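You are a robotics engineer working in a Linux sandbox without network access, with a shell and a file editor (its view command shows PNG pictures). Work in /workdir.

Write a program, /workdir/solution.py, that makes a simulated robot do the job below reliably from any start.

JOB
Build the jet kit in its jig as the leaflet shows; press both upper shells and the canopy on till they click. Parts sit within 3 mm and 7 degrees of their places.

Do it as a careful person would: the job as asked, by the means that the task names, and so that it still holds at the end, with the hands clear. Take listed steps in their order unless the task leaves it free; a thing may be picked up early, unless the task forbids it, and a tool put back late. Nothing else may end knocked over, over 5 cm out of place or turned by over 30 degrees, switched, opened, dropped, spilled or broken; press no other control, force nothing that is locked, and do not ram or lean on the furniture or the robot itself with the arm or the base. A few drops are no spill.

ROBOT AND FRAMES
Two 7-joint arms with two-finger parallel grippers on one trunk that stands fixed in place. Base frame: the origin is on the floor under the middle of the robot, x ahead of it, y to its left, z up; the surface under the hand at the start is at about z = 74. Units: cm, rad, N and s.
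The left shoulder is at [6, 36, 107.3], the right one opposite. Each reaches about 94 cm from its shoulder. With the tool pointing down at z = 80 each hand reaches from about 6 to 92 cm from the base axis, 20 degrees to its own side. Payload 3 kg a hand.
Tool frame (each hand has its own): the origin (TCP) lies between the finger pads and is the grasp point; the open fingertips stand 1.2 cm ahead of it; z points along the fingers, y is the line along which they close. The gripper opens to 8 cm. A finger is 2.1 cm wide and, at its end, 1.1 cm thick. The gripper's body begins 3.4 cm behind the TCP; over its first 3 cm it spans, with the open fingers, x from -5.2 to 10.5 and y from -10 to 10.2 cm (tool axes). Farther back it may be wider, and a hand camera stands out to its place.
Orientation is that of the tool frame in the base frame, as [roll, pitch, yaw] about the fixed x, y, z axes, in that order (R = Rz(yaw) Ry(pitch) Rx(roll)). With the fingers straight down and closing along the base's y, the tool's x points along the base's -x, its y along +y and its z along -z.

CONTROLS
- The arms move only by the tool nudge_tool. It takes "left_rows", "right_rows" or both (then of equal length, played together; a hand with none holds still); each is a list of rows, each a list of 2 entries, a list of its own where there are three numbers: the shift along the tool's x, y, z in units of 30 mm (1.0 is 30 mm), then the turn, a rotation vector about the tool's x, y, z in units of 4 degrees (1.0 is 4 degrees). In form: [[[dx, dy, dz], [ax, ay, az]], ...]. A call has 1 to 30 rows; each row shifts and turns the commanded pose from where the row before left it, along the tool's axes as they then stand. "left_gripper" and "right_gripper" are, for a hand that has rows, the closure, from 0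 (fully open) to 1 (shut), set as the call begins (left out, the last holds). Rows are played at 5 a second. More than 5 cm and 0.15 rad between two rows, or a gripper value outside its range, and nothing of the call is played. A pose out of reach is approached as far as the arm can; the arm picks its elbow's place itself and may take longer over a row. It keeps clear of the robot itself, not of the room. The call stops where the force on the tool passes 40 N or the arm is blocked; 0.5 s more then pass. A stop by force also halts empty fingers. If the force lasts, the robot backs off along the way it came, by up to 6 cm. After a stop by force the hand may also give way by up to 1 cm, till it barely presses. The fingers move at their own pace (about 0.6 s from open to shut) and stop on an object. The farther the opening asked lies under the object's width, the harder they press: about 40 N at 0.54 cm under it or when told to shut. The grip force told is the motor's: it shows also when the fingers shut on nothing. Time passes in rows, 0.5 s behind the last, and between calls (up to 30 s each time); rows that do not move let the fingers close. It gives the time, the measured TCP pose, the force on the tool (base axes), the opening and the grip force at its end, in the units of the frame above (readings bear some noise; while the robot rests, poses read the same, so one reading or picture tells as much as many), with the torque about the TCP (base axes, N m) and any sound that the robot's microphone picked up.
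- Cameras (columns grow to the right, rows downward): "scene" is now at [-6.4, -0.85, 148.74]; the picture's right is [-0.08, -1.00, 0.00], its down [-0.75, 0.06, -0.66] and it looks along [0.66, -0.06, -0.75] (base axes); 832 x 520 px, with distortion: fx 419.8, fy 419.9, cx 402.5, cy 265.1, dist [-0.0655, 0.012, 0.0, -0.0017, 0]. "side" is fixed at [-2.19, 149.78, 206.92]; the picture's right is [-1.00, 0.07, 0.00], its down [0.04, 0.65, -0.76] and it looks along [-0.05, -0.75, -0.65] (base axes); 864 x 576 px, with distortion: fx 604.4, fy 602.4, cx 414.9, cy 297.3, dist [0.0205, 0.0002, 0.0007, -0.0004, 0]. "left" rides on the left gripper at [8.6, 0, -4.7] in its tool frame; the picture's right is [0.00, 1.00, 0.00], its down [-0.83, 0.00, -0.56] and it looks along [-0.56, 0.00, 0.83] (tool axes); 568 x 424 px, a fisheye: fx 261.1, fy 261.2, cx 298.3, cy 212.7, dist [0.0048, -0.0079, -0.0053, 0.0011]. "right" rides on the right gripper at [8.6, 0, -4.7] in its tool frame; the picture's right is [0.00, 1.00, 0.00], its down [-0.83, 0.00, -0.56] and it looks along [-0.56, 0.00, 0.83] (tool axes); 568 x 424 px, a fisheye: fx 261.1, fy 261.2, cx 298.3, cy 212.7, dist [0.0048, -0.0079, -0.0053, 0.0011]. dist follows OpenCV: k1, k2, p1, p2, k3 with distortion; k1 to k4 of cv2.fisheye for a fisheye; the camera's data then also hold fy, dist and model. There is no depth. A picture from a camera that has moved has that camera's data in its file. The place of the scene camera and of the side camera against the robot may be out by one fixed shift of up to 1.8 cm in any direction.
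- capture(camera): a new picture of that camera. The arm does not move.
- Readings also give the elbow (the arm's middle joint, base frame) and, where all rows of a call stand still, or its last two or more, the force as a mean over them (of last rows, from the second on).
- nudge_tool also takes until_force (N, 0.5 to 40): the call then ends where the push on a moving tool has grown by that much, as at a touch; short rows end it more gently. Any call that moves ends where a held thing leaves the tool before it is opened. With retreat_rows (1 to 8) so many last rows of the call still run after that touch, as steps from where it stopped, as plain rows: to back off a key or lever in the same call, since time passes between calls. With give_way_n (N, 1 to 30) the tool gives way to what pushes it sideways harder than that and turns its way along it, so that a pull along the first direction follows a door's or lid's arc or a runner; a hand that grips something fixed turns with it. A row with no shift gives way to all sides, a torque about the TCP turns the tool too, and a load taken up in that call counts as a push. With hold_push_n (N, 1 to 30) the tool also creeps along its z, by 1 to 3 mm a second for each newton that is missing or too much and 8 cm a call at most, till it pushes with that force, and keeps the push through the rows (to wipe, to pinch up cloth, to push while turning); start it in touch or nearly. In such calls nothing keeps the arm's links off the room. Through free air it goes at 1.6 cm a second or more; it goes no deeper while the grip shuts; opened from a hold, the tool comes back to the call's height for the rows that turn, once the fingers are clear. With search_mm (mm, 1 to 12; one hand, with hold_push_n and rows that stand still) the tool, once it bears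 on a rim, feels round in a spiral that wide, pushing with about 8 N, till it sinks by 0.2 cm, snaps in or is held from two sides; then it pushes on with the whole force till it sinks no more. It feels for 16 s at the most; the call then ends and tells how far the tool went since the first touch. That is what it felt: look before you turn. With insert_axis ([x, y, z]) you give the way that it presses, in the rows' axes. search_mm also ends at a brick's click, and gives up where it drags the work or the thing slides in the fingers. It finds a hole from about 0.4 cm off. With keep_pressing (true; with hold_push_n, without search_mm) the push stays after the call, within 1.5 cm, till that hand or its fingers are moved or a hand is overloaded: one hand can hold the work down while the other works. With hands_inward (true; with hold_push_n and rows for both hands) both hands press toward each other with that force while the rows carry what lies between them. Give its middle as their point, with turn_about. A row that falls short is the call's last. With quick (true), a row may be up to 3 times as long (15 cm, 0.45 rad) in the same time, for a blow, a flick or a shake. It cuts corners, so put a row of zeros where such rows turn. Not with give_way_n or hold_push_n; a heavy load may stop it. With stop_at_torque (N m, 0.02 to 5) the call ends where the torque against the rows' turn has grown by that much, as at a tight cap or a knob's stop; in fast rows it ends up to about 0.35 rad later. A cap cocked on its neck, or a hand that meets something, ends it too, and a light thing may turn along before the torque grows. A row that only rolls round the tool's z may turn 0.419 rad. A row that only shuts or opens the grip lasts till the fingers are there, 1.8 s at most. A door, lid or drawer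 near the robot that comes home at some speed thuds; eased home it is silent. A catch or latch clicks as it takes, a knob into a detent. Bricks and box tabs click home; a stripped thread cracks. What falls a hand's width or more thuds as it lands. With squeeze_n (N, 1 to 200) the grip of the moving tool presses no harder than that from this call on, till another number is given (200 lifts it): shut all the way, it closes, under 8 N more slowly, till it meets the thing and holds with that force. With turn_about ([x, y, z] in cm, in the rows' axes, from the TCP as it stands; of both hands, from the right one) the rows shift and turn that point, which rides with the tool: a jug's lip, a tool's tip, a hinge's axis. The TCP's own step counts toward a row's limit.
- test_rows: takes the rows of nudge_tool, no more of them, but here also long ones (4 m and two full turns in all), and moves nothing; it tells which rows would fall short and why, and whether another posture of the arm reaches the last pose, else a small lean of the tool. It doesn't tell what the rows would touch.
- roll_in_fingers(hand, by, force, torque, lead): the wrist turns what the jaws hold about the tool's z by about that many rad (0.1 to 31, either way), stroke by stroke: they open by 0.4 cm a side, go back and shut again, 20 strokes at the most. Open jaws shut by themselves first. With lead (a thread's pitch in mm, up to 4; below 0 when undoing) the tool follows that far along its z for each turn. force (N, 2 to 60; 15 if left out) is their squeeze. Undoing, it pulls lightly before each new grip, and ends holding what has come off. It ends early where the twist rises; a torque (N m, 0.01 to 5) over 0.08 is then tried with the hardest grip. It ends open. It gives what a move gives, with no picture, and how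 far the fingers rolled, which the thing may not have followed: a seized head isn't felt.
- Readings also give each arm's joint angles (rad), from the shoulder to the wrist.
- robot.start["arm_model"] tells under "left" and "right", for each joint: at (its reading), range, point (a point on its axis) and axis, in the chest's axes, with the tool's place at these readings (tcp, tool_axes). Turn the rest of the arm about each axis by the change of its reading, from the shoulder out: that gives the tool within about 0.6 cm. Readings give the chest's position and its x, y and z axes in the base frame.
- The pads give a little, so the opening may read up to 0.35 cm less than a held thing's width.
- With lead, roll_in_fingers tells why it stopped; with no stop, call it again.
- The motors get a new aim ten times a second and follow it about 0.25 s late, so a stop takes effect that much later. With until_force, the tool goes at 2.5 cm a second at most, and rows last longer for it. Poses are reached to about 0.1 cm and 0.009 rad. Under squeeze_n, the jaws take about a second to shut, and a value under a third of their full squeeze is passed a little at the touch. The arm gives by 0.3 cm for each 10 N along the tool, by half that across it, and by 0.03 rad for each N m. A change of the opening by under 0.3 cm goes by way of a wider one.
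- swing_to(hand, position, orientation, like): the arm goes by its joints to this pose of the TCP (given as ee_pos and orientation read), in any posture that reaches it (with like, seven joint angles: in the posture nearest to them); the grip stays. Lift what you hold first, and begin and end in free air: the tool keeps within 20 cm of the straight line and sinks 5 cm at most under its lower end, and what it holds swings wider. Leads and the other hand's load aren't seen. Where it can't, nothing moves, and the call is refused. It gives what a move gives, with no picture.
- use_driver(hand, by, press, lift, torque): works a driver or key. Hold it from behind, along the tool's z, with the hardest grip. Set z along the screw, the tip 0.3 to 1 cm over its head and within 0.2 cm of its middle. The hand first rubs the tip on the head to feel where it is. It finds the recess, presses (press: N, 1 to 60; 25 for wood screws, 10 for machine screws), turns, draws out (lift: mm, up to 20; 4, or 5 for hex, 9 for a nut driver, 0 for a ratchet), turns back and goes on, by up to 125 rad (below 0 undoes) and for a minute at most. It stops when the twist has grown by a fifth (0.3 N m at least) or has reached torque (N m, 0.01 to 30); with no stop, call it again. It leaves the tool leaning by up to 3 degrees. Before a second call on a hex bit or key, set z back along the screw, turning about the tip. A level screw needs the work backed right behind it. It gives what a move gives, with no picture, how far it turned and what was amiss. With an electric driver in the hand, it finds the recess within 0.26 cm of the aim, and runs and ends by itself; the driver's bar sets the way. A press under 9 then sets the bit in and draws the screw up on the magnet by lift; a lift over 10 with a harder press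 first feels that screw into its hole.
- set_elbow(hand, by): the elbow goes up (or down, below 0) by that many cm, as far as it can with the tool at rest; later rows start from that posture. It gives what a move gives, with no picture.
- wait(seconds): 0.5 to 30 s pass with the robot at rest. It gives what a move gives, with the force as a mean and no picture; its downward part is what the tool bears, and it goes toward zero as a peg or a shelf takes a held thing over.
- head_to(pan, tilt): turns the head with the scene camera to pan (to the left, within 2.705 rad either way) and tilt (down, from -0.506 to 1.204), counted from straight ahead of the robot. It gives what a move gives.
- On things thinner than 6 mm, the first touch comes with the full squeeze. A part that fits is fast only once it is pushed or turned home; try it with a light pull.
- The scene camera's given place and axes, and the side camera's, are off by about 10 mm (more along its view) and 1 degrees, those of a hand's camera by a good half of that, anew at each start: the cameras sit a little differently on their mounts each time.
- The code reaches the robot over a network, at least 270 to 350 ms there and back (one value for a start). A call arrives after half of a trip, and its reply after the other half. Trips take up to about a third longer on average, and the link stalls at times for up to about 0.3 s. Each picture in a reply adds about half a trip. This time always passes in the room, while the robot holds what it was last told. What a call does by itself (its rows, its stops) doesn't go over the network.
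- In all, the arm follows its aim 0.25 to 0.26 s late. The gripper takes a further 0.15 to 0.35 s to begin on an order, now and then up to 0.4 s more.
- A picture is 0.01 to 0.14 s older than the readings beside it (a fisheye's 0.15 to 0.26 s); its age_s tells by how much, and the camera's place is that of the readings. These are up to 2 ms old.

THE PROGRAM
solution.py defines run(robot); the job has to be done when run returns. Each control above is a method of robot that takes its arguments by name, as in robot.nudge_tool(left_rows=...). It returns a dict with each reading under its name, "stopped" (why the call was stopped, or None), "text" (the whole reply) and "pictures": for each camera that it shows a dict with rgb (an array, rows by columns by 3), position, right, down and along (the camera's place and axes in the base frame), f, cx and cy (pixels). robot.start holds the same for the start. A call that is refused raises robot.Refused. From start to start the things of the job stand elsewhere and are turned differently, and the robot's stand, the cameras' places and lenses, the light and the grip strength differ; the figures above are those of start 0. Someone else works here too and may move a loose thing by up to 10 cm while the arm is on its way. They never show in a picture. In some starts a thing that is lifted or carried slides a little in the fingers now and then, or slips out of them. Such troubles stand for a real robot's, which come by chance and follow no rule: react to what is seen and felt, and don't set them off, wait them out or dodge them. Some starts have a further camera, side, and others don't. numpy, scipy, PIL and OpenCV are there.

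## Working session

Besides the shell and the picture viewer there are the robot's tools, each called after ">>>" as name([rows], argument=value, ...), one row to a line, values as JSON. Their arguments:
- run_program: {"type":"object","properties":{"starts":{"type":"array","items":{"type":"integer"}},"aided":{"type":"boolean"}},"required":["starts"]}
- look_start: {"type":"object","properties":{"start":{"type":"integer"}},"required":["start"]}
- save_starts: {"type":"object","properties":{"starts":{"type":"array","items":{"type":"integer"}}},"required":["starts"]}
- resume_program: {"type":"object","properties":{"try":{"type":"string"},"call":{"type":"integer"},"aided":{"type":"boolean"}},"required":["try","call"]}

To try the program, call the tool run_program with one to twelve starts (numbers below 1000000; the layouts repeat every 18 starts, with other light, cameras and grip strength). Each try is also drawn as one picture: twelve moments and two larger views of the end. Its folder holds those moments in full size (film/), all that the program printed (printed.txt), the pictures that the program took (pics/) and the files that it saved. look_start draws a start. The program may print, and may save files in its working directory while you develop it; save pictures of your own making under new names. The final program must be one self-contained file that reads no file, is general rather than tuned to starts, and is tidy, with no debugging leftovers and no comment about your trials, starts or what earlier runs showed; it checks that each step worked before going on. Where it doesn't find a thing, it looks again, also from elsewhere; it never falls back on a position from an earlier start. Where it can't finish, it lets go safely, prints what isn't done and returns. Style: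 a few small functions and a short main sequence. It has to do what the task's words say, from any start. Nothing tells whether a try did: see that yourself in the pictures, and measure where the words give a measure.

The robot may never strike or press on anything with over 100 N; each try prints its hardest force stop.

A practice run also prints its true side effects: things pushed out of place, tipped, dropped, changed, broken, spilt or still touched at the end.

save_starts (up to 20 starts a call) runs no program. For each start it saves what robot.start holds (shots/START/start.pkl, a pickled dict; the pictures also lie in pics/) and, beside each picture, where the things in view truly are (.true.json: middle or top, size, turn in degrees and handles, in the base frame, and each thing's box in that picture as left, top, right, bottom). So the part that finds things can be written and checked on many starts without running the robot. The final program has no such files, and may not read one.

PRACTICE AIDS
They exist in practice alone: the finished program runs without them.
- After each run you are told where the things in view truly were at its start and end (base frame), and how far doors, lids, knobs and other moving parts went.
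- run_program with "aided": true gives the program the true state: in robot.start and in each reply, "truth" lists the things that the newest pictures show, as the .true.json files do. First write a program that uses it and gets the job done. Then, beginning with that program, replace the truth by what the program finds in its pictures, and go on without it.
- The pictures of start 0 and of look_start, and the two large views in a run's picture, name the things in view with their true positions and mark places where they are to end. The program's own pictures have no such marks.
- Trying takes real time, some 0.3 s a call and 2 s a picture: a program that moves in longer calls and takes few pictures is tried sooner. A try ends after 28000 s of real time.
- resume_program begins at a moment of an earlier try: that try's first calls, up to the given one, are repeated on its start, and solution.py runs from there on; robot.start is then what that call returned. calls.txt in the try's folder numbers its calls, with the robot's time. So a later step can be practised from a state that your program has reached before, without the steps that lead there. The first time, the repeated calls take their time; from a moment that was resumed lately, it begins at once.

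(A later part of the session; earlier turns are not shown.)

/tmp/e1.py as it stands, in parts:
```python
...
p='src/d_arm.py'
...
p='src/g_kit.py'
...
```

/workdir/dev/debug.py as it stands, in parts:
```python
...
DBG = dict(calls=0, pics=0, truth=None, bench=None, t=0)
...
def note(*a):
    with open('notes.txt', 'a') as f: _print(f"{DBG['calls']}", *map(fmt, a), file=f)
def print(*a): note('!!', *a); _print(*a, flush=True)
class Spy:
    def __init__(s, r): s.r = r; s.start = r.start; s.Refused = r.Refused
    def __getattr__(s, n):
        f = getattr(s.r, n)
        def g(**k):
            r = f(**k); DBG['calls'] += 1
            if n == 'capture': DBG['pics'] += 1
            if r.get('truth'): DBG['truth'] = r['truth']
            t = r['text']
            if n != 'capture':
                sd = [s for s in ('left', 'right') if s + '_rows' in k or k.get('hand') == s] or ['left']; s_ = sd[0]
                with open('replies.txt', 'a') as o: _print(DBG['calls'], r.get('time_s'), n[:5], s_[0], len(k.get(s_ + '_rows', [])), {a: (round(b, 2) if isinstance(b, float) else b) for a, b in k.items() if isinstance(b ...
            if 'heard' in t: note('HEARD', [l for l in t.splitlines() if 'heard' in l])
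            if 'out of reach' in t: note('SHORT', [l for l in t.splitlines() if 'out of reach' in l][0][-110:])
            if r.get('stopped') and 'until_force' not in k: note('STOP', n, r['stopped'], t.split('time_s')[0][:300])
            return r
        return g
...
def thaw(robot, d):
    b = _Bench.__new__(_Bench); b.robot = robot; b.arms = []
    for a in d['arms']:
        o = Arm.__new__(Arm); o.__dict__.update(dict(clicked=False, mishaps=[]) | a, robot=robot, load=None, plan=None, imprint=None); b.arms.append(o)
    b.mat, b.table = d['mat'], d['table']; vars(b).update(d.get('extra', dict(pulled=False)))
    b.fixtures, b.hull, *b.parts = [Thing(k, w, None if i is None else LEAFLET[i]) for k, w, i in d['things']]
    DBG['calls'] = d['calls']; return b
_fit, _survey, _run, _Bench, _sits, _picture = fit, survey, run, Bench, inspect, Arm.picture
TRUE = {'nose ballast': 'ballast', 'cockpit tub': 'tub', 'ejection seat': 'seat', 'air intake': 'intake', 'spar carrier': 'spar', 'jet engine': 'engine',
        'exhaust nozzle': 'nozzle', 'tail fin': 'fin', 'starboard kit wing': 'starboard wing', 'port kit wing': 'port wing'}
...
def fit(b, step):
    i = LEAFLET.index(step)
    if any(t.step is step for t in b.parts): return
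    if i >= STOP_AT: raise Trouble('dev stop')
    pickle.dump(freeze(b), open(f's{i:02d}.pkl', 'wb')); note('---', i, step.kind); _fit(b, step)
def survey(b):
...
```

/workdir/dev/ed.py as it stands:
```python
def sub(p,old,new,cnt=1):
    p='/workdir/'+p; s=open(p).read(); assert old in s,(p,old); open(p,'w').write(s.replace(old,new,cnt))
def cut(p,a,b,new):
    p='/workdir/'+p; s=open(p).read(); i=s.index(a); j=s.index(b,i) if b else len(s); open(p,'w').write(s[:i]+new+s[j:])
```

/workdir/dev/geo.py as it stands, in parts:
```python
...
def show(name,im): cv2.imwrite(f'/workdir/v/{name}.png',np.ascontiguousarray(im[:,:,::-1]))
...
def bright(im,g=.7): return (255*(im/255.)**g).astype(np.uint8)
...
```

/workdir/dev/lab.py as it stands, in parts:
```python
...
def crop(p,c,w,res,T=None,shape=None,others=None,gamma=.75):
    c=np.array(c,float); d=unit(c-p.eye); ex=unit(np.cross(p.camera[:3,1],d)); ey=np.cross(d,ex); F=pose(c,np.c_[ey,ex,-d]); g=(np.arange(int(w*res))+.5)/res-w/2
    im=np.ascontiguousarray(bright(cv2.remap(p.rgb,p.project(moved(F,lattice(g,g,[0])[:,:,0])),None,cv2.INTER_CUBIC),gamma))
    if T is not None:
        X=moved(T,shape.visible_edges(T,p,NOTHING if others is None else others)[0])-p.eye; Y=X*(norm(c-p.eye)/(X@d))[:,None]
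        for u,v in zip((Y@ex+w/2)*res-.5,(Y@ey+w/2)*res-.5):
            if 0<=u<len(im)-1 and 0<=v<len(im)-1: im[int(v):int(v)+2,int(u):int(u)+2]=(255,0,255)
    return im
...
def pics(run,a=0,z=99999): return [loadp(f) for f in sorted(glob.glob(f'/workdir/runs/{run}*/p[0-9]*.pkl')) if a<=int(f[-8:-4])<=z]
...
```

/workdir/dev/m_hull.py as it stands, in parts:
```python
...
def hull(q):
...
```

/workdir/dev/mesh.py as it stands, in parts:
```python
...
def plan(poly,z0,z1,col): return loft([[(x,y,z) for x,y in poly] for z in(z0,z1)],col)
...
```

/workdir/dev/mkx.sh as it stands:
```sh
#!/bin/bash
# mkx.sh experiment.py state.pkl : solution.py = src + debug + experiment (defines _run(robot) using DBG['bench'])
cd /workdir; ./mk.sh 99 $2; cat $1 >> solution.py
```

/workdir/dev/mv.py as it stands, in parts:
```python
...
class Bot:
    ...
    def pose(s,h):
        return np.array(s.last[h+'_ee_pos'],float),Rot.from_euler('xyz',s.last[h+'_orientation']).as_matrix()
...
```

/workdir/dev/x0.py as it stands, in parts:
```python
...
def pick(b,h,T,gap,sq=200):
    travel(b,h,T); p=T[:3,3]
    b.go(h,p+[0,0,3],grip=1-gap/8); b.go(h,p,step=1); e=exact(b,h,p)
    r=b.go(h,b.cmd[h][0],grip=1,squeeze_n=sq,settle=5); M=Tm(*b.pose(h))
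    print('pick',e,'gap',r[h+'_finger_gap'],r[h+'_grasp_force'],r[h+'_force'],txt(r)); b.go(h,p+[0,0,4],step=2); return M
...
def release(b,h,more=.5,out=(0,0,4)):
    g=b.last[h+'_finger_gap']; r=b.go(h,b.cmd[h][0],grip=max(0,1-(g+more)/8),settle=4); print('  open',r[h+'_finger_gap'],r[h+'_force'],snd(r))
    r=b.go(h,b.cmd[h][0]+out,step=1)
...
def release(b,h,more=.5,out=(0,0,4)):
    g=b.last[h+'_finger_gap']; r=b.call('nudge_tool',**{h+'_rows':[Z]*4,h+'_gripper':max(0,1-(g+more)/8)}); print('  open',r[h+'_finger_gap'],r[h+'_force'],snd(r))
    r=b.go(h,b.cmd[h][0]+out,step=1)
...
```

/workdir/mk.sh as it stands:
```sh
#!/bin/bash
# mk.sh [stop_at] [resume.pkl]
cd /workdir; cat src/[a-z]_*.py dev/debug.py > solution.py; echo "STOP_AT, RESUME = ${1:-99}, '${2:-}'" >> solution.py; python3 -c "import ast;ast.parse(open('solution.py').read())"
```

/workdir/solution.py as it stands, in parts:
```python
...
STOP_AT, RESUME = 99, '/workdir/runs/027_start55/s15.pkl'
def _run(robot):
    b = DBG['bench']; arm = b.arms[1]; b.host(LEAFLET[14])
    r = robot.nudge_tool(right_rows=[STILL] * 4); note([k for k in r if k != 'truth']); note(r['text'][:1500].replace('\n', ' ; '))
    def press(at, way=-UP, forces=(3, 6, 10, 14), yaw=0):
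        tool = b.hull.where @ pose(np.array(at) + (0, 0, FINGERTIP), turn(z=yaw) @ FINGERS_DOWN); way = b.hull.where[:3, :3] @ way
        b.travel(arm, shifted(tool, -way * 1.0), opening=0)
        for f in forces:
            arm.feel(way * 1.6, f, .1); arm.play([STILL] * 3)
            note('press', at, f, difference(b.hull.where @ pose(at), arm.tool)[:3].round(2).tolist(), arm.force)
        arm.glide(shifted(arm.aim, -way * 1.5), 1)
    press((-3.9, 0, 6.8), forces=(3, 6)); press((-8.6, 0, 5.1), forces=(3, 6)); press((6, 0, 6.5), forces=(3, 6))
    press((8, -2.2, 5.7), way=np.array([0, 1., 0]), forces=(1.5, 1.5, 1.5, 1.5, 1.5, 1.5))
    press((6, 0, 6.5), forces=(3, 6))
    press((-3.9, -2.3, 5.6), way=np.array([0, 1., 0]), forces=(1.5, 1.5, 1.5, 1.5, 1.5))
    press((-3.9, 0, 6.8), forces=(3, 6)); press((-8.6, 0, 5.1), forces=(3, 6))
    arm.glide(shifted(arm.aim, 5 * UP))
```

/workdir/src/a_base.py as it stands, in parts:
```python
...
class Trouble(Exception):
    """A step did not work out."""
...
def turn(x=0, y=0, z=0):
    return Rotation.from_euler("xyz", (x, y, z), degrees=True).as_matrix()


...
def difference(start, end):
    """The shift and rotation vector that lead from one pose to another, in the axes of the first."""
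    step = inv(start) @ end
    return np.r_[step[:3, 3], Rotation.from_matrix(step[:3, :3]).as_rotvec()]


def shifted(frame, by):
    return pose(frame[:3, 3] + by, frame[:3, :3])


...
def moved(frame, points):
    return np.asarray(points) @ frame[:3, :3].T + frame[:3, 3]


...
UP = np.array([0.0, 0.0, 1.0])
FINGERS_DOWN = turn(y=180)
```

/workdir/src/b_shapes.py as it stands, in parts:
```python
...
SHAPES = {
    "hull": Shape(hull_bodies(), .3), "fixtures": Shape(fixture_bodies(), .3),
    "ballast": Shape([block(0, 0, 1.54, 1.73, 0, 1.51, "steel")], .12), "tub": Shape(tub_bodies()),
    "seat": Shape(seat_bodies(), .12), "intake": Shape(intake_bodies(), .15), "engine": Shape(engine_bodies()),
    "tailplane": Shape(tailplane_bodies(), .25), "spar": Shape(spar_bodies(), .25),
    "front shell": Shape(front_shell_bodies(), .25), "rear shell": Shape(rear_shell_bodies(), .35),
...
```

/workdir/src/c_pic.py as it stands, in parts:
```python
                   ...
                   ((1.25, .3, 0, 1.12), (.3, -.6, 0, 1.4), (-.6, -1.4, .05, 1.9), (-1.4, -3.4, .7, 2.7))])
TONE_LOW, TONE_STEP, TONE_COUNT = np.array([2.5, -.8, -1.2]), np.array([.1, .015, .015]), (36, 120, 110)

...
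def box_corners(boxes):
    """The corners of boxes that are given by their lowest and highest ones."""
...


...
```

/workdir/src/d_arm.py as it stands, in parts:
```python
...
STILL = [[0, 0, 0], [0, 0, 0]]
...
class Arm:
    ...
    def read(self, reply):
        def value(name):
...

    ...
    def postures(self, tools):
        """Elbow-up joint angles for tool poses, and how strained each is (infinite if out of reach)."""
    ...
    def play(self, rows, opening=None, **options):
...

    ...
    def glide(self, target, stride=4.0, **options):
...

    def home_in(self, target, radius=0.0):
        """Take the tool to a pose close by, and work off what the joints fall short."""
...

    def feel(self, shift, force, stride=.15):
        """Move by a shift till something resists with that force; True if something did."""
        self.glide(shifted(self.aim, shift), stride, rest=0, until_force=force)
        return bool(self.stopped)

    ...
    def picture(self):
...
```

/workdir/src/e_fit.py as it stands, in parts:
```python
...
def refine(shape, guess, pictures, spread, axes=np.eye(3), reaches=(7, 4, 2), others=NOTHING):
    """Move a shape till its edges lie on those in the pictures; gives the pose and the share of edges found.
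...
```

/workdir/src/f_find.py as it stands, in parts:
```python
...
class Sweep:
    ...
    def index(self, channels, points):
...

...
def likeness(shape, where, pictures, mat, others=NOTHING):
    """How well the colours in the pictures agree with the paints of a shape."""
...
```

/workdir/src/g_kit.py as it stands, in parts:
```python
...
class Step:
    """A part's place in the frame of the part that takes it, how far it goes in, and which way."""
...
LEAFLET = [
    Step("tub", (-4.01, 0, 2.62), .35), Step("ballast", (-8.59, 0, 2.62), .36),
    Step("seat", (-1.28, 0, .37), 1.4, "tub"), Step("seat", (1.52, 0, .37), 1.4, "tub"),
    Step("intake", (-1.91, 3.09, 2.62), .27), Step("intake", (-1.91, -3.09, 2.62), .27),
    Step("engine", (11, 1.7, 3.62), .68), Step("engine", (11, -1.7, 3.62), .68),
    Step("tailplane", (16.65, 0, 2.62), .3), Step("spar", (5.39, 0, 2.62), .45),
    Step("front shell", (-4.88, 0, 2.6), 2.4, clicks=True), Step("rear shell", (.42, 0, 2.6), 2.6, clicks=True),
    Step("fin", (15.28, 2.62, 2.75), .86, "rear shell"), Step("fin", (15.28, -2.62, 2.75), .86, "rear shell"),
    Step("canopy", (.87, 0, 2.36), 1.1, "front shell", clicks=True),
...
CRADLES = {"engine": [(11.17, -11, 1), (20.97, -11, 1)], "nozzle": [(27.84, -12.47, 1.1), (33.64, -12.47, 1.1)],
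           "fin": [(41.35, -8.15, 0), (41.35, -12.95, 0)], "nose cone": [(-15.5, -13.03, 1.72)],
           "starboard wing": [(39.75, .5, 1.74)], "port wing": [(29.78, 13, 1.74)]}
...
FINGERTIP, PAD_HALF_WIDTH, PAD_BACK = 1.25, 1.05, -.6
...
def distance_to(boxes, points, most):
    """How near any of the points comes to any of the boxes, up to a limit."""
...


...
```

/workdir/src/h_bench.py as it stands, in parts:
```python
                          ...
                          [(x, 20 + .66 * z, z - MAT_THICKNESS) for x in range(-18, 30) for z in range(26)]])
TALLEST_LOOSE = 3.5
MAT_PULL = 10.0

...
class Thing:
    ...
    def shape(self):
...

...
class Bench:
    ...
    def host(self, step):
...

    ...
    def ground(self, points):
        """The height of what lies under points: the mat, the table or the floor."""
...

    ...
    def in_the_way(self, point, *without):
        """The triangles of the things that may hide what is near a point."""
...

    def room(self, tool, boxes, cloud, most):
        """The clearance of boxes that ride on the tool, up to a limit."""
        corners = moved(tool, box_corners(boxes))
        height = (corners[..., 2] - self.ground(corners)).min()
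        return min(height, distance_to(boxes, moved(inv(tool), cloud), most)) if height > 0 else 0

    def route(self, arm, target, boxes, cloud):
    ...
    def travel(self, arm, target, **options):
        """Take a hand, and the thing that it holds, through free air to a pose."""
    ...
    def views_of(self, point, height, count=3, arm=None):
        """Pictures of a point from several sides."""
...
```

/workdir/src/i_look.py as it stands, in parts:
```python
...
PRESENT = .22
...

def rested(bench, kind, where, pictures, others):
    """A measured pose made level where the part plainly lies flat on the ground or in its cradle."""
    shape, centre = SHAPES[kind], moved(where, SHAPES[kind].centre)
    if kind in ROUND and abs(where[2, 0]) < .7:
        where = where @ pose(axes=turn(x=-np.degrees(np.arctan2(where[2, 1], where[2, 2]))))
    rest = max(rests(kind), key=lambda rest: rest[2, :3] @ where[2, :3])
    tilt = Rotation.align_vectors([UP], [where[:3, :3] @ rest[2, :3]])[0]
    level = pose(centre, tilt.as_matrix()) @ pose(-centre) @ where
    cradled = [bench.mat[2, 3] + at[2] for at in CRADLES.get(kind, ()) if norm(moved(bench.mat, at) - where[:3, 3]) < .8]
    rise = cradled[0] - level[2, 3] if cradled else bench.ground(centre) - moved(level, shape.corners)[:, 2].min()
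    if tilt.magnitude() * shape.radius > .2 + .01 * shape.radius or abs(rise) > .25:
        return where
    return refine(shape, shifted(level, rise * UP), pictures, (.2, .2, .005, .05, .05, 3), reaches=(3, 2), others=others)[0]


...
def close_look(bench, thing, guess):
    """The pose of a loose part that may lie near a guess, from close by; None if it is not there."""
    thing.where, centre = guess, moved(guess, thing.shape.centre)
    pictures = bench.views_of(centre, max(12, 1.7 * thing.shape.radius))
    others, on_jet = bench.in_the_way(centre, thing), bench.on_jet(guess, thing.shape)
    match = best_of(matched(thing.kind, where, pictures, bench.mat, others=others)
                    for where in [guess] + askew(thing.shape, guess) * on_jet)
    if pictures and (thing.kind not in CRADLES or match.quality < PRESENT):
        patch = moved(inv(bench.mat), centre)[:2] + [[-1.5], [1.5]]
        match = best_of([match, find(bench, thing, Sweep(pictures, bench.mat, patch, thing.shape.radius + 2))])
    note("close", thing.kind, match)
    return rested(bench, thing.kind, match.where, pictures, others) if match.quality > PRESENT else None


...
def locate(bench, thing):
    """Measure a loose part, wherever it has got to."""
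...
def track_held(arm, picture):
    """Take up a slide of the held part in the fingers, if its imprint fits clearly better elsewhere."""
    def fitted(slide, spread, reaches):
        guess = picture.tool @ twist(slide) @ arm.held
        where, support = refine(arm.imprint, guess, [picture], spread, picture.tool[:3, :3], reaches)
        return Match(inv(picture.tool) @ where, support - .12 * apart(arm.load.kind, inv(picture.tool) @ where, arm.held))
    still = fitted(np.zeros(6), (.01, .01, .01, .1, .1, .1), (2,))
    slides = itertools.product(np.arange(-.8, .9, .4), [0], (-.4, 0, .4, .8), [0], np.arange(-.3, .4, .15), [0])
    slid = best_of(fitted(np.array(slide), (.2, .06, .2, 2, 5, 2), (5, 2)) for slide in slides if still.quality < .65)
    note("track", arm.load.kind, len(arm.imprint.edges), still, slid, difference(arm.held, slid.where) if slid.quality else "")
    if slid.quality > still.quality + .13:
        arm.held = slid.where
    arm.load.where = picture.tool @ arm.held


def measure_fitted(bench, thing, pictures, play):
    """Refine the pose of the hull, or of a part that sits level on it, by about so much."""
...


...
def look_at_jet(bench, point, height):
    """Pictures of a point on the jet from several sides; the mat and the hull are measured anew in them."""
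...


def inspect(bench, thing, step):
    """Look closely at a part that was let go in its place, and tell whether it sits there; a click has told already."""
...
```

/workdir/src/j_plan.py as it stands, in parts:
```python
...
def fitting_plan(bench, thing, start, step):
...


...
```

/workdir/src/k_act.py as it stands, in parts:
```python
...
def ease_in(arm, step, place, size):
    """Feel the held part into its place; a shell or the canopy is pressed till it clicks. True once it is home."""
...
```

View /workdir/v/a.png

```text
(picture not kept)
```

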